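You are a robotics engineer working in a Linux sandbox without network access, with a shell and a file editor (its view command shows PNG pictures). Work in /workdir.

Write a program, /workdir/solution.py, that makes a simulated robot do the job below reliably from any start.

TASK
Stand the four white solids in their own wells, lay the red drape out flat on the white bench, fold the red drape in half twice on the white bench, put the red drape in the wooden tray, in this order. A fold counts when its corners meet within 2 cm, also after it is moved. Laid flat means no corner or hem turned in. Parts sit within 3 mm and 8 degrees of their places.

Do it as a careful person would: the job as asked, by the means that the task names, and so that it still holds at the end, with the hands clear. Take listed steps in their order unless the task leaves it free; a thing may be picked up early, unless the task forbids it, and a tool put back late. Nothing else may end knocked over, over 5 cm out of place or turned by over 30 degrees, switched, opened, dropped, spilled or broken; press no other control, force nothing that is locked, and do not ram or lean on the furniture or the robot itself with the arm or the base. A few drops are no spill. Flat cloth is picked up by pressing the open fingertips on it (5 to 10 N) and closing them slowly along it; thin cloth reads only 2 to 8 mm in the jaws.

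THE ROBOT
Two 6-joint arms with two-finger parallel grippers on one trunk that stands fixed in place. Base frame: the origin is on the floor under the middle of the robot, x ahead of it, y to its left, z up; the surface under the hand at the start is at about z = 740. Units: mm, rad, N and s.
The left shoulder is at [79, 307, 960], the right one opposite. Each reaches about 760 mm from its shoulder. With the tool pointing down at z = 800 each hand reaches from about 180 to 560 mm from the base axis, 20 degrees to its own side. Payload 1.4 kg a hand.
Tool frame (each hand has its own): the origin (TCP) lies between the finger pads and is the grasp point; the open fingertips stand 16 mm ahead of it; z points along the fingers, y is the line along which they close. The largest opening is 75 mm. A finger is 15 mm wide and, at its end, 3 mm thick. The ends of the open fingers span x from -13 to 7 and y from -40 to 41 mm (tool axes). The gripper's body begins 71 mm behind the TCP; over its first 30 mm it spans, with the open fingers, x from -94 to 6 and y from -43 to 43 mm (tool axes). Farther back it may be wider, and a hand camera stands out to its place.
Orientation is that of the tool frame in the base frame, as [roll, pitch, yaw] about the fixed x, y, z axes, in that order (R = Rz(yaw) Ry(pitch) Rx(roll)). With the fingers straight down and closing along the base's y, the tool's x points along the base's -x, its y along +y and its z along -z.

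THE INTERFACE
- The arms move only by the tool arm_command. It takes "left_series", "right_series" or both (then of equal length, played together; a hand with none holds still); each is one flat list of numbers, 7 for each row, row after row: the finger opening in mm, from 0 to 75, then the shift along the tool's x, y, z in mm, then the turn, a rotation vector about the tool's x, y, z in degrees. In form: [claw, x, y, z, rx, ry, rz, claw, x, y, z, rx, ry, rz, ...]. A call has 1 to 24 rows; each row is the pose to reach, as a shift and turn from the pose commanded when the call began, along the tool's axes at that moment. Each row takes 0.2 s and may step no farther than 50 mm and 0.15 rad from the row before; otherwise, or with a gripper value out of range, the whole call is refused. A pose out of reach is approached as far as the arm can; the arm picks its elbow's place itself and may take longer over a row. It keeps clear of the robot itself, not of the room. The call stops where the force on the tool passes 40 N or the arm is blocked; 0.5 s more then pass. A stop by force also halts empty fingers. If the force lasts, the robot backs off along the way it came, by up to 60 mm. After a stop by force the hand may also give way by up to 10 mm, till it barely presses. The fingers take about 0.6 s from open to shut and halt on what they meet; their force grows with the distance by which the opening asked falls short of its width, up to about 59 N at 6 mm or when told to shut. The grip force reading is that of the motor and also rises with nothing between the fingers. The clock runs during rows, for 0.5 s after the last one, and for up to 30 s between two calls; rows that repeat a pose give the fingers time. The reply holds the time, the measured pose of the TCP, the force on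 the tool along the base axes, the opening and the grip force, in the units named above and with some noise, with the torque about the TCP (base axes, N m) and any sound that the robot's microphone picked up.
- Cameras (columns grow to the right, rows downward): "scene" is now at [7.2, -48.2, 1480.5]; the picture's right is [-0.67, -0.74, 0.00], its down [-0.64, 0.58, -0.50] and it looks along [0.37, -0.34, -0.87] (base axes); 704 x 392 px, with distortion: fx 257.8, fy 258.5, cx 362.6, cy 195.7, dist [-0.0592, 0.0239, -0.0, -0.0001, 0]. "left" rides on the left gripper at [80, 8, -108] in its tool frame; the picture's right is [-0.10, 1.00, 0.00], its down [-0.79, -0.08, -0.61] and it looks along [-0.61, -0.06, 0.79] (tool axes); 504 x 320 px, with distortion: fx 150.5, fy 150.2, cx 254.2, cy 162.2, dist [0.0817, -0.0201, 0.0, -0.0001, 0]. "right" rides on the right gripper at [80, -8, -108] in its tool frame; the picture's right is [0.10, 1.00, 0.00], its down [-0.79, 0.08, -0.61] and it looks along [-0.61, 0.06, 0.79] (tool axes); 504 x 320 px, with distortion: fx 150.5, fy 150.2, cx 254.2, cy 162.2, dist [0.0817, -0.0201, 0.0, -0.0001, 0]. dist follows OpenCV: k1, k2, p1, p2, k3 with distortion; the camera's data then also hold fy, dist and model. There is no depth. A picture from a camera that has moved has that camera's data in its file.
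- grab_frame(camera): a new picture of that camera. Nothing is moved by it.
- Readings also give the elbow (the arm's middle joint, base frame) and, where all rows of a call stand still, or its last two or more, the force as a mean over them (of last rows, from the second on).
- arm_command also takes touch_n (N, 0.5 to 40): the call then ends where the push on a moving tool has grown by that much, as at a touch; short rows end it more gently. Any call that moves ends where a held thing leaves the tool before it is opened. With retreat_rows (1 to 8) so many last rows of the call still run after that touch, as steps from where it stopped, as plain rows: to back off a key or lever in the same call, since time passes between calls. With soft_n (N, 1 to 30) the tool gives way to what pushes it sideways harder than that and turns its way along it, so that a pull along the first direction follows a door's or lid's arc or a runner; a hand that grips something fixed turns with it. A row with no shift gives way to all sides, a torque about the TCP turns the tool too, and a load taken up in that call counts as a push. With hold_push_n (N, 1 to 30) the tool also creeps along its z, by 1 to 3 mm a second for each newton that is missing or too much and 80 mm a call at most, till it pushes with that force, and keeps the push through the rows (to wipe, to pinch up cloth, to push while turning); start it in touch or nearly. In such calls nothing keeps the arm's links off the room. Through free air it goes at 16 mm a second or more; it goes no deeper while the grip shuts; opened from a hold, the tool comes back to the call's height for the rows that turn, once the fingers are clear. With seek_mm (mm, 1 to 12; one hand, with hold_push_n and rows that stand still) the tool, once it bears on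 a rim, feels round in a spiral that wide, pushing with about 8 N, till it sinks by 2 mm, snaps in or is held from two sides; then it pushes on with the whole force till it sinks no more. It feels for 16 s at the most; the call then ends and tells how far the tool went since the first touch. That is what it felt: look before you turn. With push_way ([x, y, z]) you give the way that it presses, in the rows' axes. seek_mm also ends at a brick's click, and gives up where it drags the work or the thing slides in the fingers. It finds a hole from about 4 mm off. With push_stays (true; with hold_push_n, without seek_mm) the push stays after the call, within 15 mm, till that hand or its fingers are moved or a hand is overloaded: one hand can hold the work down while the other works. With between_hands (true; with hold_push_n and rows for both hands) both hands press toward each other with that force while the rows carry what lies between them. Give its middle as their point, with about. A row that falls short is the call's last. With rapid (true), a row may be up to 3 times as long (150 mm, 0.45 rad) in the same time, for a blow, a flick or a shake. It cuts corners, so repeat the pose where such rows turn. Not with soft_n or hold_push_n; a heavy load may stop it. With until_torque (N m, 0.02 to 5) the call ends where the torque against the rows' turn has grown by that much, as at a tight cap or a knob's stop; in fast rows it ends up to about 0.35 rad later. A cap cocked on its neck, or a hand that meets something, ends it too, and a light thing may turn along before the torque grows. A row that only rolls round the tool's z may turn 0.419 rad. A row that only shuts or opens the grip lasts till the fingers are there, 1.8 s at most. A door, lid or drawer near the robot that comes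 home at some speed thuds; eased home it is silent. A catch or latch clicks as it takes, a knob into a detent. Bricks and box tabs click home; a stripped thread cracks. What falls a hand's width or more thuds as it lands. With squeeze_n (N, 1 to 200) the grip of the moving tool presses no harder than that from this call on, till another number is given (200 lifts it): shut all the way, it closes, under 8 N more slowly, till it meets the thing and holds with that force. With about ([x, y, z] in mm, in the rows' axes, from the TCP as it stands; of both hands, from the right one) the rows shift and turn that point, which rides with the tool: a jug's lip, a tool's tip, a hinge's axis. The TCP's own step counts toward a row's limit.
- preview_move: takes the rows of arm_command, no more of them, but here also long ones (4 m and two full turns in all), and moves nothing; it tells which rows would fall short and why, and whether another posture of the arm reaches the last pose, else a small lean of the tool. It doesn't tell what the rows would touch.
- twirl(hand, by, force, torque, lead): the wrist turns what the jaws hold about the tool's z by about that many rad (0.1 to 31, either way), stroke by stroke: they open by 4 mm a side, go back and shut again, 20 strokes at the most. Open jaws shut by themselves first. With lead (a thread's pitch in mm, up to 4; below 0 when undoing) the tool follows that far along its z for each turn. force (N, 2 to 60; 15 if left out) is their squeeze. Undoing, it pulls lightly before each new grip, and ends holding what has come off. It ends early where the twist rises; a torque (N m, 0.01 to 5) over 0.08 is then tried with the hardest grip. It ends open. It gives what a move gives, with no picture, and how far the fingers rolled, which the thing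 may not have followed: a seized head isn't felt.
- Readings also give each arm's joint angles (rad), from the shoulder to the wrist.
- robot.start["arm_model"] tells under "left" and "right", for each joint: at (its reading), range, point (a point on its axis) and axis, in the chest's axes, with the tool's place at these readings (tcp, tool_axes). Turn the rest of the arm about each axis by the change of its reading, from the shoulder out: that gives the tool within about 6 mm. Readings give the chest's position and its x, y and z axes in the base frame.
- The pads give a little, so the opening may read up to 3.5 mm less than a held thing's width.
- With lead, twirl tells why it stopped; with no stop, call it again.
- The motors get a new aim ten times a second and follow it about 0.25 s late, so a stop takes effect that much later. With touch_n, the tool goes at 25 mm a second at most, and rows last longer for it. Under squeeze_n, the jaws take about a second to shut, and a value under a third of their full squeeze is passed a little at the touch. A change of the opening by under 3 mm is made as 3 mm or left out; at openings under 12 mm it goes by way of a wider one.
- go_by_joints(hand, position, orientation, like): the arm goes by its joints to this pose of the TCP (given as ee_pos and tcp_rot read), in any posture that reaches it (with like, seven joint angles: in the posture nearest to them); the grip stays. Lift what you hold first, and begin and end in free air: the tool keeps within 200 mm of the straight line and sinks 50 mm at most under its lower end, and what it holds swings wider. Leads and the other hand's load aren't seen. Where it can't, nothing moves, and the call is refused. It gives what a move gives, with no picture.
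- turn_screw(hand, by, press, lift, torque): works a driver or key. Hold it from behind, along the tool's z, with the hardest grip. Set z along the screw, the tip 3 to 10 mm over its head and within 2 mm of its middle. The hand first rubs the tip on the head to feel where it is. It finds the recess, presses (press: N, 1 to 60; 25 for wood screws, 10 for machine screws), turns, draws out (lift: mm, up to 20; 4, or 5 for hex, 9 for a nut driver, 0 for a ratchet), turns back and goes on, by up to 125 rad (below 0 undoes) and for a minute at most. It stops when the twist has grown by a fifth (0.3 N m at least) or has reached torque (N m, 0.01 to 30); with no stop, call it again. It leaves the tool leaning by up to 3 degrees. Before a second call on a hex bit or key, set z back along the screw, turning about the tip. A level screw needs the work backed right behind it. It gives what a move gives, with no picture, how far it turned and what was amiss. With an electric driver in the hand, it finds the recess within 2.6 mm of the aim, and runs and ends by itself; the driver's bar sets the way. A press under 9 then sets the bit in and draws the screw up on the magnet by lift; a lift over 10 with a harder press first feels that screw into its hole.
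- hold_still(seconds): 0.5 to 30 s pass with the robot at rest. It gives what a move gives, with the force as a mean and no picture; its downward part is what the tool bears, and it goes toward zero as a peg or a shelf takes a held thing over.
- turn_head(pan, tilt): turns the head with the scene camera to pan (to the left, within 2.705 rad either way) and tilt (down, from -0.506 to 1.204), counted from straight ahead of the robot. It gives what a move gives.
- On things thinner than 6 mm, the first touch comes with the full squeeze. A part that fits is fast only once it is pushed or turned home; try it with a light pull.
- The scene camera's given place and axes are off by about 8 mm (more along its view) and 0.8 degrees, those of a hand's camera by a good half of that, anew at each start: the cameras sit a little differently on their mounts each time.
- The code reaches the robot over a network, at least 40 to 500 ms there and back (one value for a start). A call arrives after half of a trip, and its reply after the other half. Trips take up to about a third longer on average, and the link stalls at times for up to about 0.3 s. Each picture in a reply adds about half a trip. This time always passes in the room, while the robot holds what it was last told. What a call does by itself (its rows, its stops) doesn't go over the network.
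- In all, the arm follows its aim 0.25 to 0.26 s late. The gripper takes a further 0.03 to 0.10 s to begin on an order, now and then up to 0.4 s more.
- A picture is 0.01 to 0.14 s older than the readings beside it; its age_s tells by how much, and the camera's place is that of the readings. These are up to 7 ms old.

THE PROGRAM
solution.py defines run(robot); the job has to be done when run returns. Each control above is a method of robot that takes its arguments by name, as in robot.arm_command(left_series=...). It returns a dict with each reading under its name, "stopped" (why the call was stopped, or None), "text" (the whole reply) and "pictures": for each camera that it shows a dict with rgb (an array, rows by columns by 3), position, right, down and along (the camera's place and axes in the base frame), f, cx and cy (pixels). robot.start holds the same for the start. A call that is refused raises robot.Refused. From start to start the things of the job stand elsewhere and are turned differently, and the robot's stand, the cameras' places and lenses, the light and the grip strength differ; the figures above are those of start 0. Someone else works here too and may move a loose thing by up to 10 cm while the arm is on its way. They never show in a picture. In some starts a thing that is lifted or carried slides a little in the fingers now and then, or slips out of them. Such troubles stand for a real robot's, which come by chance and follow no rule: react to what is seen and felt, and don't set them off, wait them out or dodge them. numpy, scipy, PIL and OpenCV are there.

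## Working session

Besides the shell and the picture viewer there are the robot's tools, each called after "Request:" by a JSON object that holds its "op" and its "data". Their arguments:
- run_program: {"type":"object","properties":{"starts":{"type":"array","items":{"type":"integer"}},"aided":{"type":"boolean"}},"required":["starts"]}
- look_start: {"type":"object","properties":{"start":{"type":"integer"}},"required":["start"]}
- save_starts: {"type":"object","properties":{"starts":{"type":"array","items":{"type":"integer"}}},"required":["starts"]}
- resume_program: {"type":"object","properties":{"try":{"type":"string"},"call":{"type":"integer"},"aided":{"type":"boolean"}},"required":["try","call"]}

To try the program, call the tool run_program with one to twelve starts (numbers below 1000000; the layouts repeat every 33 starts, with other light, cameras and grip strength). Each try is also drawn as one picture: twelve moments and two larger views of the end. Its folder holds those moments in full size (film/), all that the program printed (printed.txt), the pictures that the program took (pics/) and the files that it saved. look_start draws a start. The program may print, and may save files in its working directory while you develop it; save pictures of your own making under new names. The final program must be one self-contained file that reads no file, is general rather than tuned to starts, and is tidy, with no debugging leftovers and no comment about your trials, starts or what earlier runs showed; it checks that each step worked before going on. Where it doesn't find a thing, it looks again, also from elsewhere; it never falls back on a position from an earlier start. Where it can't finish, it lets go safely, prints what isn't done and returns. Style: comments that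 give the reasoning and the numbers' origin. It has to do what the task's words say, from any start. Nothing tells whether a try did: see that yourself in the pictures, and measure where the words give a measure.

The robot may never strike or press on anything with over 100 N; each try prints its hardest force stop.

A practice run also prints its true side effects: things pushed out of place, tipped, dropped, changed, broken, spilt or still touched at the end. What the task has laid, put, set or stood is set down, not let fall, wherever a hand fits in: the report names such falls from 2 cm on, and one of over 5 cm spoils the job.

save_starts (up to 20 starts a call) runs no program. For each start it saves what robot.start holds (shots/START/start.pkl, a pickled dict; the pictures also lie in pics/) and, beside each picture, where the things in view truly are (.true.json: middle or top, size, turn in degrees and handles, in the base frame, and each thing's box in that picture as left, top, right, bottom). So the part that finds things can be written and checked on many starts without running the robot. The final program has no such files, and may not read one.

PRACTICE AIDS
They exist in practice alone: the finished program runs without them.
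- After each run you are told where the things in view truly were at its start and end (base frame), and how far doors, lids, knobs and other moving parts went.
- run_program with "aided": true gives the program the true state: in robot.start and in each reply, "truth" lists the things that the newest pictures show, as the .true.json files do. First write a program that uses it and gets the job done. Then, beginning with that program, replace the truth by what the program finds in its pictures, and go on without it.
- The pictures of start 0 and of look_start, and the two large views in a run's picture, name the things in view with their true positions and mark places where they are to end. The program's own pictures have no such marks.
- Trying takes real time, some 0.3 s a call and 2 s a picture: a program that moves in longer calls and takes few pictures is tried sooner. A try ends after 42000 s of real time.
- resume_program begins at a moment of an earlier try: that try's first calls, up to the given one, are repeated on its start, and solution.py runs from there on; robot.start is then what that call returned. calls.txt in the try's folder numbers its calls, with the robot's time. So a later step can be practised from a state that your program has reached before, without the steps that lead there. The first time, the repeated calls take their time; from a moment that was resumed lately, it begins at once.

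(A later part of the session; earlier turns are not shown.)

```bash
cd /workdir && cat src/70_see_drape.py src/85_fold.py src/88_stow.py src/90_job.py src/x_dev.py src/x_full.py src/x_run.py
```

```text
# ---------------------------------------------------------- seeing the drape

CLOTH_Z = BENCH_Z + 1.5
OUTLINE_STEP = 2.0
ZOOM = 3  # outlines are traced in a picture enlarged so many times


def cloth_mask(view):
    """The drape in the enlarged picture, cut where its colour is half blended with the ground's."""
    # This mix of the colours is near zero for white, grey, wood and blue alike.
    redness = view.colour @ np.float32([1, -2, 1])
    core = cv2.morphologyEx(np.uint8(view.red & (redness > 0.05)), cv2.MORPH_OPEN, disc(1))
    share = redness / np.maximum(cv2.dilate(cv2.blur(redness, (3, 3)), disc(2)), 0.05)
    share = np.maximum(share * cv2.dilate(core, disc(2)), cv2.erode(core, disc(1)))
    return np.uint8(cv2.resize(share, None, fx=ZOOM, fy=ZOOM, interpolation=cv2.INTER_LINEAR) > 0.5)


def fit_line(points):
    """A point on the best line, its direction from the first point on, and the scatter about it."""
    middle = points.mean(0)
    _, spread, axes = np.linalg.svd(points - middle, full_matrices=False)
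    return middle, axes[0] * np.sign(axes[0] @ (points[-1] - points[0])), spread[1] / len(points) ** 0.5


def crossing(one, other):
    """Where two fitted lines meet."""
    return one[0] + one[1] * np.linalg.lstsq(np.array([one[1], -other[1]]).T, other[0] - one[0], rcond=None)[0][0]


class Tip:
    """A place where an outline juts out, with the two edges that lead away from it."""

    def __init__(self, outline, index):
        self.index = index
        runs = [outline.run(index, way * DRAPE) for way in (1, -1)]
        # The picture's blur rounds off the first few millimetres.
        lines = [fit_line(run[3:22]) for run in runs]
        _, self.hems, scatters = zip(*lines)
        self.angle = np.arccos(np.clip(np.dot(*self.hems), -1, 1))
        self.bluntness = norm(crossing(*lines) - runs[0][0])
        self.p = crossing(*lines) if self.bluntness < 7 else runs[0][0]
        self.scatter = max(scatters)
        self.lengths = [self.smooth_length(run) for run in runs]
        inside = self.p + np.mgrid[8:41:4, 8:41:4].reshape(2, -1).T @ np.array(self.hems)
        self.roughness = np.log(sample(outline.view.grey, outline.view.project(inside)) + 0.02).std()
        doubts = [(self.angle - np.pi / 2) / 0.2, self.bluntness / 10, self.scatter / 1.0, self.roughness / 0.1,
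                  60 / sum(self.lengths)]
        self.cornerness = 1 / (1 + np.square(doubts).sum() ** 2)

    @staticmethod
    def smooth_length(run):
        """How far an edge goes on without a kink."""
        ways = unit(run[10:] - run[3:-7])
        kinks = np.append((ways[7:] * ways[:-7]).sum(1) < np.cos(0.4), True)
        return (kinks.argmax() + 12) * OUTLINE_STEP


class Outline:
    """The drape's outline in a view, as points on the bench, anticlockwise."""

    def __init__(self, view):
        self.view = view
        contours = cv2.findContours(cloth_mask(view), cv2.RETR_EXTERNAL, cv2.CHAIN_APPROX_NONE)[0]
        contour = max(contours, key=cv2.contourArea, default=())
        if len(contour) < 60 * ZOOM:
            raise Failed("the drape is not to be seen")
        points = view.on_plane((contour[:, 0] + 0.5) / ZOOM - 0.5, CLOTH_Z)
        points = np.clip(np.mean([np.roll(points, k, 0) for k in range(-2, 3)], 0), -1200, 1200)
        area = cv2.contourArea(np.float32(points[:, :2]), oriented=True)
        points, self.area = points[::1 if area > 0 else -1], abs(area)
        way = np.cumsum(norm(points - np.roll(points, 1, 0)))
        stops = np.arange(0, way[-1], OUTLINE_STEP)
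        self.points = np.array([np.interp(stops, way, k, period=way[-1]) for k in points.T]).T

    def run(self, index, length):
        """The points from index on for so many mm, clockwise if that is below zero."""
        steps = np.sign(length) * np.arange(abs(length) / OUTLINE_STEP)
        return self.points[(index + steps.astype(int)) % len(self.points)]

    def tips(self):
        ahead, behind = (unit(np.roll(self.points, k, 0) - self.points) for k in (-9, 9))
        turn = np.arctan2(np.cross(ahead, behind)[:, 2], -(ahead * behind).sum(1))
        sharpest = turn >= np.max([np.roll(turn, k) for k in range(-9, 10)], 0)
        seen = sample(cv2.erode(self.view.open, disc(2)), self.view.project(self.points)) > 0
        return [Tip(self, i) for i in np.flatnonzero(sharpest & seen & (turn > 0.45))]

    def bare(self, frame):
        """The points that have the bench beside them, not a hand, and the outward normals there, in a frame."""
        out = np.cross(unit(np.roll(self.points, -4, 0) - np.roll(self.points, 4, 0)), UP)
        bare = sample(self.view.bench, self.view.project(self.points + 10 * out)) > 0
        return (self.points[bare] - frame.p) @ frame.R, out[bare] @ frame.R

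    def agreement(self, view, place):
        """How well another view agrees on the cloth round a place: its overlap over the union."""
        spots = at_height(place, CLOTH_Z) + np.mgrid[-90:91:6, -90:91:6, 0:1].reshape(3, -1).T
        (was_red, was_bare), (is_red, is_bare) = (sample(np.dstack([v.red & v.open, v.bench]), v.project(spots)).T
                                                  for v in (self.view, view))
        overlap = (was_red & is_red).sum() + 1
        return overlap / (overlap + (was_red & is_bare | was_bare & is_red).sum())

    def find_end(self, guess, width, sides=(1, -1)):
        """The frame in the middle of a straight end of the drape, x pointing away from the cloth.

        Hands may hide the corners, so it is fitted to the end's edge and to the side edges next to it.
        """
        frame = guess
        for reach in (75, 25, 10):
            (x, y, _), (ahead, aside, _) = (table.T for table in self.bare(frame))
            on_end = (ahead > 0.85) & (abs(x) < reach) & (abs(y) < width / 2 + reach)
            if on_end.sum() < width / 4 / OUTLINE_STEP:
                raise Failed("the end of the drape does not lie where it should")
            slope, shift = siegelslopes(x[on_end], y[on_end])
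            near = abs(x - shift - slope * y + 50) < 40
            offsets = [(y + slope * (x - shift - slope * y) - side * width / 2)[near & (side * aside > 0.85)]
                       for side in sides]
            offsets = [np.median(o[abs(o) < reach]) for o in offsets if (abs(o) < reach).sum() > 5]
            if not offsets:
                raise Failed("the sides of the drape are hidden")
            middle = np.mean(offsets)
            frame = frame.at(frame.place(np.array([shift + slope * middle, middle, 0])), frame.R @ rz(-np.arctan(slope)))
        return frame


class Quad:
    """Four corners fitted to an outline, anticlockwise from the far left one as seen along yaw."""

    def __init__(self, outline, yaw):
        self.outline = outline
        box = cv2.boxPoints(cv2.minAreaRect(np.float32(outline.points[:, :2])))
        ways = sorted(box - box.mean(0), key=lambda way: (heading(way) - yaw) % (2 * np.pi))
        # Each corner is the point that lies farthest out between the box's two sides there.
        ends = [(outline.points[:, :2] @ (unit(way - ways[i - 1]) + unit(way - ways[i - 3]))).argmax()
                for i, way in enumerate(ways)]
        runs = [outline.run(a, max(30, (b - a) % len(outline.points)) * OUTLINE_STEP)
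                for a, b in zip(ends, np.roll(ends, -1))]
        self.corners = np.array([crossing(fit_line(runs[i - 1][-60:-8]), fit_line(runs[i][8:60])) for i in range(4)])
        sides = np.roll(self.corners, -1, 0) - self.corners
        self.p, self.lengths, self.out = self.corners.mean(0), norm(sides), np.cross(unit(sides), UP)
        self.middles = self.corners + sides / 2
        self.blunt = cdist(self.corners, outline.points).min(1)
        self.waves = np.array([abs((run[8:-8] - corner) @ out).max()
                               for run, corner, out in zip(runs, self.corners, self.out)])
        print("   quad", self.p[:2], "len", self.lengths, "blunt", self.blunt, "waves", self.waves, "area %.3f" % (outline.area / DRAPE ** 2))  # dev
# --------------------------------------------------------- folding the drape

EDGE_BITE = 34.0  # from a straight edge to the inner finger
HALF = 184.0      # the length of a folded side: half the drape, less what the springy fold takes up
PUSHED_IN = 9.0   # how much of the cloth a pinch pushes in under the inner finger
STRIP = Prism("drape", 4, HALF, 0.1, length=DRAPE)


class Folding:
    """The third step: two folds."""

    def __init__(self, hands, site):
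        self.cell, self.hands, self.site = hands.cell, hands, site

    def quad(self):
        return Quad(Outline(self.cell.glance()), self.site.yaw)

    def strip_cost(self, strip):
        """How bad a place is for the once folded drape. Both hands have to get at one end of it."""
        cell = self.cell
        lacks = [ROOM - room_round(strip, [cell.holder]), ROOM / 2 - room_round(strip, [cell.board]),
                 FINGER_ROOM + 12 - room_round(strip, [cell.tray]), ROOM - cell.edge_gap(strip.place(strip.corners)).min()]
        return np.square([*np.maximum(lacks, 0) / 8, (strip.p[0] - 380) / 30, (abs(strip.p[1]) - 190) / 100,
                          strip.yaw / 0.1]).sum()

    def take_hem(self, quad):
        """Pinch both ends of the far hem, or else of the near one; gives how far in from its ends."""
        hands = self.hands
        for *ends, side in ((0, 3, 3), (1, 2, 1)):
            corners, inward = quad.corners[ends], -quad.out[side]
            along = unit(corners[::-1] - corners)
            grips = hands.pair(*(tip_pinches(p, (hem, inward), inward) for p, hem in zip(corners, along)))
            if grips:
                hands.take(grips, quad.outline)
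                print("   ways", [round(np.degrees(np.arccos(g.pinch.way @ inward))) for g in grips])  # dev
                return np.array([np.array([hem, inward]) @ (hands.landed[grip.arm] - PUSHED_IN * grip.pinch.way - p)
                                 for grip, p, hem in zip(grips, corners, along)])
        raise Failed("neither the far hem nor the near one is within reach")

    def first(self):
        """Hang the drape from one hem, lay its lower half toward the robot and its upper half back over that.

        This way the held hem is drawn out flat at the end, where it would curl back if merely turned over.
        """
        cell, hands = self.cell, self.hands
        quad = self.quad()
        strip = min((STRIP.at([x, self.site.p[1] + y, BENCH_Z], rz(np.radians(yaw))) for x, y, yaw in itertools.product(
            range(340, 451, 10), range(-100, 101, 10), range(-15, 16, 5))), key=self.strip_cost)
        insets = self.take_hem(quad)
        print("   strip", strip.p[:2], round(np.degrees(strip.yaw)), "%.1f" % self.strip_cost(strip), "insets", insets.round().tolist()); drape("got"); tips(cell)  # dev
        between = fingertips(cell.left.goal) - fingertips(cell.right.goal)
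        turn = rz(wrap(strip.yaw + np.pi / 2 - heading(between)))
        hands.carry(hands.abreast(self.site, norm(between), (0, 200)), rest=0)
        hands.carry(hands.abreast(strip, norm(between), (40, HANG + 30)), turn, step=20)
        span = hands.stretch(DRAPE + 10)
        hands.carry(hands.abreast(strip, span, (122, HANG + 20)), step=20, rest=6)
        # A little more than half is laid, so that the head sees past the hands.
        hands.carry(hands.abreast(strip, span, (77, HANG - 15), (-125, HANG - 230)), step=16)
        outline = Outline(cell.look())
        show(outline.view, [], "mid"); drape("mid")  # dev
        hem = outline.find_end(strip.at(strip.place(HALF / 2 * level(0))), DRAPE - 5)
        aside = (insets[1, 0] - insets[0, 0]) / 2

        def ways(*stations):
            # A few millimetres more than the span keep the held hem taut.
            return {arm: [hem.place(np.array([-depth - short, aside + side * (span / 2 + 3), z]))
                          for short, z in stations] for arm, depth, side in zip(cell.arms, insets[:, 1], (1, -1))}

        hands.carry(ways((150, 150), (45, 60), (16, 20)), hem.R @ strip.R.T, step=16)
        cell.settle(cell.arms)
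        hands.carry(ways((0, 14)), step=5)
        show(cell.look(), [], "end"); print("FOLD1 hem", hem.p[:2], "%.1f span %.1f" % (np.degrees(hem.yaw), span)); drape("end"); tips(cell)  # dev
        hands.release(hem.R[:, 0])
        quad = self.quad()
        show(quad.outline.view, [], "once"); drape("once"); gaps(1, hem.R); keep(cell, site=(self.site.p, self.site.R))  # dev
        if abs(quad.lengths - [HALF, DRAPE, HALF, DRAPE]).max() > 30:
            raise Failed("the corners of the first fold do not meet")

    def plan_turn_over(self, arms, pinches):
        """Grips for the leading and the following hand, and the turn by which the first makes room.

        With its body 55 degrees ahead of its fingertips, the leading hand also holds its edge the way it is to lie.
        """
        inward, best = pinches[0].way, (-np.inf,)
        leads, follows = (self.hands.grips(arm, [pinch]) for arm, pinch in zip(arms, pinches))
        for lead, lean, twist in itertools.product(leads[:1], (0, -0.35, 0.35), (0, -0.17, 0.17)):
            turn = rz(twist) @ turn_matrix(lean * inward) @ turn_matrix(np.radians(55) * np.cross(UP, inward))
            joints = give_way({lead.arm: (lead.pinch.inner + 22 * UP, turn @ lead.R)}, np.zeros(3))[1]
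            for grip in follows:
                gap = min(arms_gap(**joints, **{grip.arm.hand: grip.arm.joints(*grip.pose(z))}) for z in (0, 45, LIFT))
                merit = min(gap, 20) / 20 + grip.merit - abs(lean) / 2 - 3 * abs(twist)
                best = max(best, (merit, gap, lead, turn, grip), key=first)
        if len(best) == 1 or best[1] < 0:
            raise Failed("the hands cannot both reach the end of the folded drape")
        print("   plan %.2f gap %.0f" % best[:2], np.degrees(turn_vector(best[3])).round(), np.degrees([best[2].lean, best[4].lean]))  # dev
        return best[2:]

    def second(self):
        """Take the end that both hands reach, draw the rest after it, and turn it over onto the other end."""
        cell, hands, quad = self.cell, self.hands, self.quad()
        # Each end by its free corner and the one on the first fold; the hand on the side to which they go leads.
        side = 1 if quad.p[1] > 0 else -1
        (held, lower), arms = (quad.corners[[3, 2]], quad.corners[[0, 1]])[::side], cell.arms[::side]
        along, inward = unit(held[1] - held[0]), -quad.out[1 + side]
        pinches = [Pinch(p + EDGE_BITE * inward, inward) for p in (held[0] + 34 * along, held[1] - 40 * along)]
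        lead, turn, follow = self.plan_turn_over(arms, pinches)
        hands.take([lead], quad.outline)
        hands.carry({lead.arm: [lead.pinch.inner + 22 * UP]}, turn, step=16)
        cell.travel(follow.arm, *follow.pose(LIFT), claw=SPAN, rest=0)
        hands.pinch([follow])
        insets = {arm: np.array([along, inward]) @ (hands.landed[arm] - held[0]) - [0, PUSHED_IN] for arm in arms}
        print("   insets2", [v.round().tolist() for v in insets.values()]); drape("got2"); tips(cell)  # dev
        # The farther out the other end lies, the more it has to come; lifting alone draws it by 55 mm.
        draw = np.clip(abs(quad.p[1]) - 20, 150, 230)
        hands.carry({arm: [hands.landed[arm] - out * inward + z * UP for out, z in ((15, 60), (draw - 55, 110))]
                     for arm in arms}, step=16)
        outline, width = Outline(cell.look()), norm(lower[1] - lower[0])
        show(outline.view, [], "drawn"); drape("drawn")  # dev
        end = outline.find_end(STRIP.at(at_height(lower.mean(0) - draw * inward, BENCH_Z), rz(heading(inward))),
                               width, [-side])

        def ways(*stations):
            return {arm: [end.place(np.array([-depth - short, side * (inset - width / 2), z])) for short, z in stations]
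                    for arm, (inset, depth) in insets.items()}

        hands.carry(ways((190, 145), (110, 135), (42, 60), (16, 24)), rz(end.yaw - heading(inward)), step=16)
        cell.settle(arms)
        hands.carry(ways((0, 20)), step=5)
        print("FOLD2 corner", end.place(np.array([0, -side * width / 2, 0]))[:2], "%.1f" % np.degrees(wrap(end.yaw - heading(inward)))); drape("end2"); tips(cell)  # dev
        # Barely opened and drawn off forward, the fingers comb the edge flat.
        hands.release(UP + 0.3 * inward, 24, 50 * end.R[:, 0])
        quad = self.quad()
        show(quad.outline.view, [], "twice"); drape("twice"); gaps(2, end.R * [1, side, 1]); keep(cell, site=(self.site.p, self.site.R))  # dev
        if abs(quad.lengths - 200).max() > 30:
            raise Failed("the corners of the second fold do not meet")
        return -end.R[:, 0]
# --------------------------------------------------------- stowing the drape

OVER_RIM = 65.0  # held so high, the drooping ends of the packet's edge clear the tray's 28 mm rim


class Stowing:
    """The last step: the packet is drawn over the tray's rim by a folded edge; hung up, it would collapse."""

    def __init__(self, hands, spine):
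        self.cell, self.hands, self.spine = hands.cell, hands, spine

    def way(self, grip, tray):
        """The best way for a grip into the tray: its cost, the fingertips' points and the turn."""
        ways, start, out = [], grip.pinch.inner, -grip.pinch.way
        for axis in (level(tray.yaw + k * np.pi / 2) for k in range(4)):
            end, turn = at_height(tray.p + 72 * axis, BENCH_Z), wrap(heading(axis) - heading(out))
            # The packet trails the hand, so the way bends early and ends along the tray's axis.
            bend = end - 0.55 * norm(end - start) * axis
            points = [(1 - t) ** 2 * start + 2 * t * (1 - t) * bend + t ** 2 * end for t in np.linspace(0, 1, 13)]
            strain = max(0.15 - grip.arm.leeway(points[i] + 30 * UP, rz(turn * i / 12) @ tool_turn(grip.yaw, lean))
                         for i, lean in ((9, 0.0), (12, 0.0)))
            ways.append((abs(turn) + norm(bend - start) / 100 - 0.0045 * norm(end - start) + 10 * max(0, strain),
                         points, turn))
        return min(ways, key=first)

    def run(self):
        cell, hands = self.cell, self.hands
        for _ in range(4):
            view = cell.glance()
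            quad = Quad(Outline(view), heading(self.spine))
            beyond = abs((quad.corners - cell.tray.p) @ cell.tray.R)[:, :2].max()
            show(view, [cell.tray], "stow"); drape("stow"); gaps(3, rz(heading(-self.spine))); print("   beyond %.0f" % beyond); keep(cell)  # dev
            if beyond < 132:
                return
            grips = [grip for side in range(4) for arm in cell.arms for grip in hands.grips(
                arm, [Pinch(quad.middles[side] - EDGE_BITE * quad.out[side], -quad.out[side], 0.3 * (side == 3))])[:1]]

            def best(tray):
                return min(((self.way(grip, tray)[0] - grip.merit, grip) for grip in grips), key=first)

            def suits(tray):
                return sample(view.open, view.project(tray.place(0.9 * tray.corners))).all() and best(tray)[0] < 0.8

            goal = grips and nearest_place(cell, cell.tray, 330, suits)
            if not goal:
                raise Failed("no hand can draw the drape into the tray")
            if goal is not cell.tray and beyond > 200:
                cell.shift(cell.tray, goal)
            cost, grip = best(cell.tray)
            hands.take([grip], quad.outline)
            cell.refind(cell.tray, cell.look())
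            _, points, turn = self.way(grip, cell.tray)
            print("   stow %.2f" % cost, grip.arm.hand, "turn %.0f" % np.degrees(turn), "by spine %.1f" % (-grip.pinch.way @ self.spine))  # dev
            heights = [min(OVER_RIM, 18 + norm(p - points[-1])) for p in points]
            hands.carry({grip.arm: [p + z * UP for p, z in zip(points, heights)]}, rz(turn), step=14)
            cell.settle([grip.arm])
            hands.release(-rz(turn) @ grip.pinch.way, 42)
            self.spine = rz(turn) @ self.spine
        raise Failed("the drape would not lie within the tray")
# -------------------------------------------------------------------- the job

class Job:
    """The steps in their order, each begun again when it goes wrong."""

    def __init__(self, robot):
        self.cell = Cell(robot)
        self.hands = Hands(self.cell)
        self.spreading = Spreading(self.hands)
        self.done = 0

    def persist(self, step):
        """Run a step, and again as long as it fails before it has disturbed the drape."""
        for _ in range(3):
            try:
                return step()
            except Moved as trouble:
                print(f"Looking again: {trouble}.")
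                self.hands.give_up(self.spreading.site)
        raise Failed("the drape could not be gripped")

    def drape(self):
        for _ in range(2):
            self.done = 1
            self.spreading.run()
            try:
                self.done, folding = 2, Folding(self.hands, self.spreading.site)
                self.persist(folding.first)
                stowing = Stowing(self.hands, self.persist(folding.second))
                self.done = 3
                self.persist(stowing.run)
                self.done = 4
                return
            except Failed as trouble:
                print(f"Laying the drape out again: {trouble}.")
                self.hands.give_up(self.spreading.site)
        raise Failed("the drape did not come out right in any attempt")

    def tidy(self):
        """Slide the tray and the holder back to where they stood."""
        cell = self.cell
        for thing in (cell.tray, cell.holder):
            if thing.name in cell.homes:
                cell.glance()
                if norm(thing.p - cell.homes[thing.name].p) > 30:
                    cell.shift(thing, cell.homes[thing.name])

    def run(self):
        self.cell.survey()
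        Seating(self.cell).run()
        print("SEATED call", SPY[0].calls, "real %.0f" % (time.time() - T0)); keep(self.cell)  # dev
        self.drape()
        self.tidy()
import os, pickle, time, traceback
np.set_printoptions(precision=1, suppress=True, linewidth=170)
T0 = time.time()
_log = open("log.txt", "w")
_texts = open("texts.txt", "w")
def print(*a):
    _log.write(" ".join(map(str, a)).replace(".0,", ",").replace(".0]", "]") + "\n"); _log.flush()
TRUTH, SPY = {}, []
START = int(os.getcwd().split("start")[-1].split("_")[0]) if "start" in os.getcwd() else -1
def show(view, things, tag, points=(), scale=2):
    im = cv2.resize(np.clip(view.colour[..., ::-1] * 215, 0, 255).astype(np.uint8), None, fx=scale, fy=scale, interpolation=cv2.INTER_CUBIC)
    sets = [t.place(t.edges(view.p)[0]) for t in things if t] + [np.reshape(p, (-1, 3)) for p in points]
    for P, col in zip(sets, itertools.cycle([(0, 255, 0), (255, 0, 0), (0, 255, 255), (255, 0, 255), (255, 255, 0)])):
        for u in view.project(P):
            if abs(u).max() < 5000: cv2.circle(im, tuple(int(round(16 * ((x + .5) * scale - .5))) for x in u), 16 if len(P) > 8 else 40, col, -1, cv2.LINE_AA, 4)
    name = "dbg_%03d_%s" % (SPY[0].calls, tag); cv2.imwrite(name + ".jpg", im)
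    v = copy.copy(view); v.evidence = {}; v.colour = v.colour.astype(np.float16); v.grey = None
    pickle.dump(dict(view={k: x for k, x in v.__dict__.items() if k != "camera"}, things=[(t.name, t.p, t.R) for t in things if t], points=points, truth=dict(TRUTH)), open(name + ".pkl", "wb"))
def miss(solid):
    t = next((t for n, t in TRUTH.items() if n.endswith(solid.name) and "centre" in t), None)
    return t and "vs truth %s tilt %.0f/%d" % (solid.p - t["centre"], np.degrees(np.arccos(min(1, solid.R[2, 2]))), t["tilt"])
class Spy:
    """Counts calls and keeps the truth."""
    def __init__(self, robot):
        self._r = robot; self.start = robot.start; self.Refused = robot.Refused; self.calls = 0; self.truth = TRUTH; SPY.append(self); self._see(robot.start)
    def _see(self, r):
        self.truth.update({t["name"]: t for t in r.get("truth") or []})
    def __getattr__(self, name):
        f = getattr(self._r, name)
        def call(**kw):
            self.calls += 1; r = f(**kw); self._see(r)
            _texts.write("%d %s %r\n" % (self.calls, name, {k: v for k, v in r.items() if k in ("text", "stopped")})); _texts.flush()
            return r
        return call
def run(robot):
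    try: main(Spy(robot))
    except Exception: print(traceback.format_exc())
    print("real %.0f" % (time.time() - T0))
def drape(tag=""):
    d = TRUTH.get("red drape")
    if d: print("DRAPE", tag, d["own_corners"], "open", d["lies_open"], "top", d["top_z"], "call", SPY[0].calls, "real %.0f" % (time.time() - T0))
def keep(cell, **more):
    g = cell.first_glance, cell.robot, cell.reply; cell.first_glance = cell.robot = cell.reply = None
    def plain(o):
        if isinstance(o, (Arm, Camera, Prism)): return {k: v for k, v in o.__dict__.items() if k != "arm"}
    pickle.dump(dict(arms=[plain(a) for a in cell.arms], cams=[plain(c) for c in cell.cameras.values()], things={k: plain(getattr(cell, k)) for k in ("holder", "tray", "board", "bench")},
                     solids={k: (s.p, s.R) for k, s in cell.solids.items()}, seated=cell.seated, homes={k: (s.p, s.R) for k, s in cell.homes.items()}, more=more), open("keep_%03d.pkl" % SPY[0].calls, "wb"))
    cell.first_glance, cell.robot, cell.reply = g
def restore(robot, run, call):
    d = pickle.load(open("/workdir/runs/%s/keep_%03d.pkl" % (run, call), "rb")); robot.calls = call
    robot.start = dict(pickle.load(open("/workdir/shots/0/start.pkl", "rb")), **{k: v for k, v in robot.start.items() if k != "pictures"})
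    c = Cell(robot)
    for o, s in zip(c.arms + list(c.cameras.values()), d["arms"] + d["cams"]): o.__dict__.update(s)
    for k, s in d["things"].items(): o = copy.copy(HOLDER); o.__dict__.update(s); setattr(c, k, o)
    shapes = {s.name: s for s in SOLIDS + [HOLDER, TRAY]}
    c.solids = {k: shapes[k].at(*v) for k, v in d["solids"].items()}; c.homes = {k: shapes[k].at(*v) for k, v in d["homes"].items()}; c.seated = d["seated"]
    return c, d["more"]
def own(): return np.array(TRUTH["red drape"]["own_corners"], float) * [1, 1, 0] + BENCH_Z * UP
def variant():
    v = open("/tmp/variants").read().split("\n"); open("/tmp/variants", "w").write("\n".join(v[1:])); print("VARIANT", v[0]); return eval("dict(%s)" % v[0])
def tips(cell): print("     tips", *[fingertips(a.pose) for a in cell.arms if a.claw == 0], [a.width for a in cell.arms if a.claw == 0])
def is_corner(p): return "red drape" in TRUTH and "".join(str(i) for i, d in enumerate(norm(own() - p)) if d < 25)
def gaps(n, R):
    """Where the corners lie from the lowest one, in axes R (x toward the free hems)."""
    if "red drape" not in TRUTH: return
    o = np.array(TRUTH["red drape"]["own_corners"], float) @ R
    if n == 1:
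        o = o[np.argsort(-o[:, 1])]; pairs = [p[np.argsort(p[:, 2])] for p in (o[:2], o[2:])]
        print("GAPS1", *[(p[1] - p[0]).round() for p in pairs], "worst %.0f" % max(norm(p[1] - p[0]) for p in pairs))
    else:
        o = o[np.argsort(o[:, 2])]; print("GAPS%d" % n, *(o[1:] - o[0]).round(), "worst %.0f xy %.0f" % (cdist(o, o).max(), cdist(o[:, :2], o[:, :2]).max()))


def main(robot):
    job = Job(robot)
    try: job.run()
    finally: print("DONE", job.done, "calls", robot.calls)


def main(robot):
    v = variant(); globals().update({k: x for k, x in v.items() if k.isupper()})
    c, more = restore(robot, "031_start13", 188); h = Hands(c); L, R = c.arms
    c.look(); o = own(); inward = unit(o[1] - o[2]); back = np.cross(UP, inward); axis = back
    inner = {L: o[2] + v["at"] * back + 34 * inward, R: o[2] + v["at2"] * back + 36 * inward}
    def see(t): show(c.look(), [], t); drape(t); tips(c); print("gap", arms_gap(L.q, R.q))
    out = Outline(c.look())
    g = h.grips(L, [Pinch(inner[L], inward)])[0]
    h.approach([g], out); h.pinch([g])
    h.carry({L: [inner[L] + 22 * UP]}, turn_matrix(np.radians(v["tilt"]) * axis), step=1)
    gs = h.grips(R, [Pinch(inner[R], inward)])
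    g = max(gs, key=lambda g: min(35, *[arms_gap(L.q, R.joints(*g.pose(z))) for z in (0, 40, LIFT)]) / 30 + g.merit)
    c.travel(R, *g.pose(LIFT), claw=SPAN); h.pinch([g]); see("a")
    def go(x, z, step=12): h.carry({arm: [inner[arm] + x * inward + z * UP] for arm in c.arms}, step=step)
    d = v["draw"]
    go(-d, 50); see("b"); moved = (o[1] - own()[1]) @ inward; print("moved", moved)
    go(160 - moved, v["z"]); see("c"); go(290 - moved, 50); go(335 - moved, 20); see("d")
    h.release(UP + inward * 0.3, 24, 50 * inward)
    show(c.glance(), [], "f"); drape("B"); gaps(2, np.array([inward, back, UP]).T)
```

```bash
cd /workdir && cat src/50_cell.py
```

```text
# ------------------------------------------------------------------- survey

LEANS = sorted(np.radians(np.arange(-55, 56, 5)), key=abs)
EASY = 0.25  # the least ease at which a grip is tried


def find_bench(views, middle, yaws):
    """The bench's top, searched for round a guess of its middle."""
    cells = np.mgrid[-90:91:5, -210:211:5, 0:1].reshape(3, -1).T
    best = -np.inf, None
    for yaw in yaws:
        bench, shifts = BENCH.at(at_height(middle, BENCH.p[2]), rz(yaw)), cells @ rz(yaw).T
        scores = solid_score(bench, views, shifts=shifts, blur=1.2)
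        if scores.max() > best[0]:
            best = scores.max(), bench.at(bench.p + shifts[scores.argmax()])
    return fit_solid(best[1], views, spread=(15, 15, 0, 0, 0, 0.05), reaches=(2, 2))


def find_furnishing(view):
    """The holder, the tray and the board in a scene view; None for what it doesn't show."""
    wood, bare = (from_above(view, m, HOLDER.p[2]) for m in (view.wood, view.white & (view.grey > 0.45)))
    holder, holder_seen = find_square(HOLDER, wood - bare, bare - 2 * wood)
    wood[holder.gap(MAP + holder.p * UP) < 30] = 0
    tray, tray_seen = find_square(TRAY, wood - bare / 2, -wood)
    blue = from_above(view, view.blue, BOARD.p[2])
    board, board_seen = find_square(BOARD, blue, -blue)
    # The robot may hide most of the tray, and the solids half of the board.
    return (holder if holder_seen > 0.5 else None, tray if tray_seen > 0.04 else None,
            board if board_seen > 0.15 else None)


def find_heap(view):
    """A box round the drape, as an obstacle; None if the view doesn't show it."""
    red = np.uint8(from_above(view, view.red, BENCH_Z + 15) > 0.5)
    count, labels, stats, _ = cv2.connectedComponentsWithStats(cv2.morphologyEx(red, cv2.MORPH_OPEN, disc(3)))
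    if count < 2:
        return None
    cells = MAP[labels == 1 + stats[1:, cv2.CC_STAT_AREA].argmax()]
    middle, (across, length), angle = cv2.minAreaRect(cells[:, :2].copy())
    # Its skirts are low, so the box is a little smaller than its outline.
    box = Prism("drape", 4, 0.85 * across, 65.0, top=65.0, length=0.85 * length)
    return box.at(at_height(middle, box.rest_z), rz(np.radians(angle)))


def room_round(thing, others):
    """The least gap, seen from above, between a thing and the others; below zero where they overlap."""
    def beyond(a, b):
        return (((b.place(b.corners) - a.p) @ a.R @ a.faces.T).min(0) - a.depths).max()

    return min(max(beyond(thing, other), beyond(other, thing)) for other in others)


def spread_out(arm, poses, count):
    """So many of the poses, as unlike in their joint angles as can be, in a short order."""
    joints = np.array([arm.joints(*pose) for pose in poses]).reshape(-1, 6)
    weighted = joints * [1.5, 1, 1, 1, 1, 0.7]
    chosen = [0][:len(poses)]
    while len(chosen) < min(count, len(poses)):
        chosen.append(norm(weighted[:, None] - weighted[chosen]).min(1).argmax())
    return [poses[i] for i in sorted(chosen, key=lambda i: joints[i, 5], reverse=arm.aim[5] > 0)]


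class Handle:
    """A grip on the holder or the tray: the fingertips' place and the hand's yaw in the thing's axes."""

    def __init__(self, point, yaw, width):
        self.point, self.yaw, self.width, self.opening = point, yaw, width, width + 24

    def pose(self, thing, lean):
        R = tool_turn(thing.yaw + self.yaw, lean)
        return thing.place(self.point) - TIP * R[2, 2] * UP, R


class Cell(Rig):
    """The robot with its cameras, and what it knows of the bench."""

    def __init__(self, robot):
        super().__init__(robot)
        self.cameras = {arm: Camera(arm.hand, robot.start, arm) for arm in self.arms}
        self.cameras[None] = Camera("scene", robot.start)
        self.holder = self.tray = self.board = self.bench = self.heap = None
        self.solids, self.seated, self.vacated = {}, set(), []
        self.homes = {}  # where the things stood that have been shifted out of the way
        self.first_glance = None
        self.chance = np.random.default_rng(0)

    def look(self, arm=None):
        """A view from an arm's hand, or from the head."""
        camera = self.cameras[arm]
        return View(camera, self.robot.grab_frame(camera=camera.name)["pictures"][camera.name])

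    def wall_gap(self, centres, radii):
        """Clearance of balls from the bench's back edge, where the wall is."""
        return (self.bench.across / 2 - (centres - self.bench.p) @ self.bench.R[:, 0] - radii).min()

    def edge_gap(self, points):
        """How far points lie inside the bench's outline."""
        return (self.bench.depths - (points - self.bench.p) @ self.bench.R @ self.bench.faces.T).min(-1)

    def nearest_arm(self, p):
        return min(self.arms, key=lambda arm: norm(p - arm.shoulder))

    def obstacles(self, but=None):
        things = [self.holder, self.tray, self.board, self.heap, *self.solids.values()]
        return [thing for thing in things if thing and (not but or thing.name != but.name)]

    def ease(self, arm, p, R, balls, obstacles):
        """The least margin of a pose and of the way up from it: 0 for none, near 1 for ample."""
        if R[2, 2] > -0.4 or norm(p - arm.shoulder) > 780:
            return -9.0
        margin = arm.leeway(p, R) / 0.2
        if margin > 0:
            centres, radii = p + balls[:, :3] @ R.T, balls[:, 3]
            # The farther back on the hand, the less exactly its place is known.
            ample = 6 + 0.08 * norm(balls[:, :3])
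            margin = min(1.0, margin, arm.leeway(p + LIFT * UP, R) / 0.2, self.wall_gap(centres, radii) / 40,
                         ((centres[:, 2] - BENCH_Z - radii) / ample).min())
            for thing in obstacles:
                gap = ((thing.gap(centres) - radii) / ample).min()
                margin = min(margin, 0.8 + gap / 5 if thing is self.heap else gap)  # the drape may be brushed
        # Of equals, take an upright hand with its wrist little rolled.
        return margin - 0.3 * (1 + R[2, 2]) - 0.02 * abs(arm.joints(p, R)[5])

    def viewpoints(self, arm, target, nearest, count):
        """Poses in free air that show target above the fingertips, from as near as the arm gets."""
        azimuth, poses = heading(target - arm.shoulder), []
        for distance in np.linspace(nearest, 480, 1500):
            lean, slant, roll, aside, more = self.chance.uniform(
                [-0.15, -0.45, -1.5, -0.2, 0], [0.75, 0.45, 1.5, 0.2, 70])
            R = rz(azimuth) @ ry(-lean) @ rx(slant) @ tool_turn(roll)
            p = target - R @ ((distance + more) * unit([-0.29, aside, 1]) + self.cameras[arm].mount[0])
            centres, radii = p + OPEN_HAND[:, :3] @ R.T, OPEN_HAND[:, 3]
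            if ((centres[:, 2] - radii).min() > CLEAR_Z and self.wall_gap(centres, radii) > 90
                    and arm.leeway(p, R) > 0.1):
                poses.append((p, R))
                if len(poses) == 5 * count:
                    break
        return spread_out(arm, poses, count)

    def inspect(self, arm, target, nearest, count):
        """Views of target from several sides."""
        views = []
        self.park([other for other in self.arms if other is not arm])
        for pose in self.viewpoints(arm, target, nearest, count):
            try:
                self.travel(arm, *pose, claw=OPEN, rest=3)
            except Stopped as trouble:
                print(f"Looking from where the {arm.hand} arm stopped: {trouble}")
            views.append(self.look(arm))
        return views

    def overview(self):
        """Scene views, with the head turned if need be, till holder, tray and board are found."""
        pan, tilt = self.robot.start["head pan, tilt"]
        views, things = [], [None] * 3
        for turn in (0.0, 0.45, -0.45):
            if turn:
                self.note(self.robot.turn_head(pan=pan + turn, tilt=tilt))
            views.append(self.look())
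            things = [old or new for old, new in zip(things, find_furnishing(views[-1]))]
            if all(things):
                self.holder, self.tray, self.board = things
                return views
        raise Failed("the holder, the tray and the parts board are not all to be seen")

    def survey(self):
        """Find the furnishing and calibrate the cameras and arms on it."""
        self.park(self.arms)
        views = self.overview()
        self.holder = with_wells_turned_right(self.holder, views)
        # The board and the tray stand toward the bench's two ends, along its front.
        back = heading(self.board.p - self.tray.p) - np.pi / 2
        self.bench = find_bench(views, (self.board.p + self.tray.p) / 2 + 190 * level(back),
                                back + np.radians(np.arange(-22, 22)))
        for arm in (self.right, self.left):
            targets = sorted([(self.holder.p, 230), (self.tray.p, 340)],
                             key=lambda target: norm(target[0] - arm.shoulder))
            for target, count in zip(targets, (5, 4)):
                views += self.inspect(arm, *target, count)
        calibrate(views, [self.holder, self.tray])
        self.bench = find_bench(views, self.bench.p, self.bench.yaw + np.radians([-1, 0, 1]))
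        self.first_glance = self.glance()

    def refind(self, thing, view, hiding=()):
        """Take the holder's or the tray's pose from a view, if that shows it."""
        seated = [self.solids[name] for name in self.seated]
        found = refind_wood(thing, view, seated + list(hiding))
        if found:
            self.note_moved(thing, found)
        return bool(found)

    def note_moved(self, thing, to):
        for name in self.seated if thing is self.holder else ():
            self.solids[name] = self.solids[name].within(thing.p, thing.R).carried_by(to.p, to.R)
        thing.p, thing.R = to.p, to.R

    def glance(self):
        """A view from the head with the arms out of the way; notes what has been moved."""
        self.park(self.arms)
        view = self.look()
        self.heap = find_heap(view)
        for thing in (self.holder, self.tray):
            found = refind_wood(thing, view, [self.solids[name] for name in self.seated])
            if found and norm(found.p - thing.p) > 12:
                self.note_moved(thing, found)
        return view

    def neighbours(self, thing):
        """What stays where it is when the holder or the tray is shifted."""
        return [other for other in self.obstacles(but=thing) if thing.gap(at_height(other.p, thing.p[2])) > 0]

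    def handles(self, thing):
        """Where the holder or the tray can be gripped, in its own axes: fingertip place, yaw, width."""
        sides = np.arange(4) * np.pi / 2
        if thing is self.tray:
            walls = [(rz(side) @ [along, 137, -2], side, 5.0) for side in sides for along in range(-105, 106, 35)]
        else:
            # The wall between an empty well and the outside, or a seated solid that can't turn in its well.
            walls = [(centre + rz(side) @ [0, 29, -10], side, 16.0)
                     for name, (centre, _) in WELLS.items() if name not in self.seated
                     for side in sides if centre @ rz(side)[:, 1] > 0]
            walls += [(WELLS[shape.name][0] + 10 * UP, yaw, shape.across)
                      for shape in (CUBE, HEXAGON) if shape.name in self.seated
                      for yaw in np.arange(shape.sides // 2) * 2 * np.pi / shape.sides]
        return [Handle(point, yaw + flip, width) for point, yaw, width in walls for flip in (0, np.pi)]

    def shift_plan(self, thing, goal):
        """The ease, arm, handle and lean of the easiest way to slide the holder or the tray to goal."""
        best, fixed = (-np.inf,), self.neighbours(thing)
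        for arm, handle in itertools.product(self.arms, self.handles(thing)):
            balls = hand_balls(handle.opening)
            balls = balls[balls[:, 2] < 0]  # the fingertips go into the thing
            near = [other for other in self.obstacles() if other is thing or other.gap(thing.place(handle.point)) > 0]
            lever = norm(np.cross(thing.R @ handle.point, unit(goal.p - thing.p)))
            for lean in LEANS:
                ease = np.inf
                for body, obstacles in ((thing, near), (goal, fixed), (goal.at((thing.p + goal.p) / 2), fixed)):
                    if ease > best[0]:
                        ease = min(ease, self.ease(arm, *handle.pose(body, lean), balls, obstacles) - lever / 600)
                best = max(best, (ease, arm, handle, lean), key=first)
        return best

    def shift(self, thing, goal):
        """Slide the holder or the tray along the bench to goal."""
        self.homes.setdefault(thing.name, thing.at(thing.p))
        for _ in range(5):
            if norm(thing.p - goal.p) < 12 and abs(wrap(thing.yaw - goal.yaw)) < 0.15:
                return
            ease, arm, handle, lean = self.shift_plan(thing, goal)
            print("shift", thing.name, (goal.p - thing.p)[:2], round(np.degrees(wrap(goal.yaw - thing.yaw))), "%.2f" % ease, arm.hand, handle.point, handle.width, round(np.degrees(lean)), "call", SPY[0].calls)  # dev
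            if ease < -0.1:
                break
            try:
                self.slide(thing, goal, arm, handle, lean)
            except Stopped as trouble:
                print(f"Shifting the {thing.name} was stopped: {trouble}")
                self.let_go([arm], handle.opening)
                self.glance()
        raise Failed(f"the {thing.name} could not be shifted")

    def slide(self, thing, goal, arm, handle, lean):
        """One try at shifting; it ends early if the thing is not where it was."""
        self.park([other for other in self.arms if other is not arm])
        self.travel(arm, *handle.pose(thing.raised(LIFT), lean), claw=handle.opening, rest=3)
        before = thing.p
        if not self.refind(thing, self.look(arm)) or norm(thing.p - before) > 20:
            self.refind(thing, self.glance())
            if norm(thing.p - before) > 12:
                return
            self.travel(arm, *handle.pose(thing.raised(LIFT), lean), rest=0)
        self.move(arm, *handle.pose(thing.raised(28), lean), step=15)
        self.settle([arm])
        self.move(arm, *handle.pose(thing, lean), step=6, rest=1)
        self.stay([arm], 4, claw=0.0)
        print("   width", arm.width)  # dev
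        if abs(arm.width - handle.width) < 3 + 0.3 * handle.width:
            held = thing.within(*arm.pose)
            self.move(arm, *handle.pose(goal.raised(1), lean), step=8)
            self.settle([arm], within=6)
            if arm.width > handle.width / 4:
                self.note_moved(thing, goal.at(at_height(held.carried_by(*arm.pose).p, thing.p[2])))
        self.let_go([arm], handle.opening - 8)
        if not self.refind(thing, self.look(arm)):
            self.refind(thing, self.glance())
```

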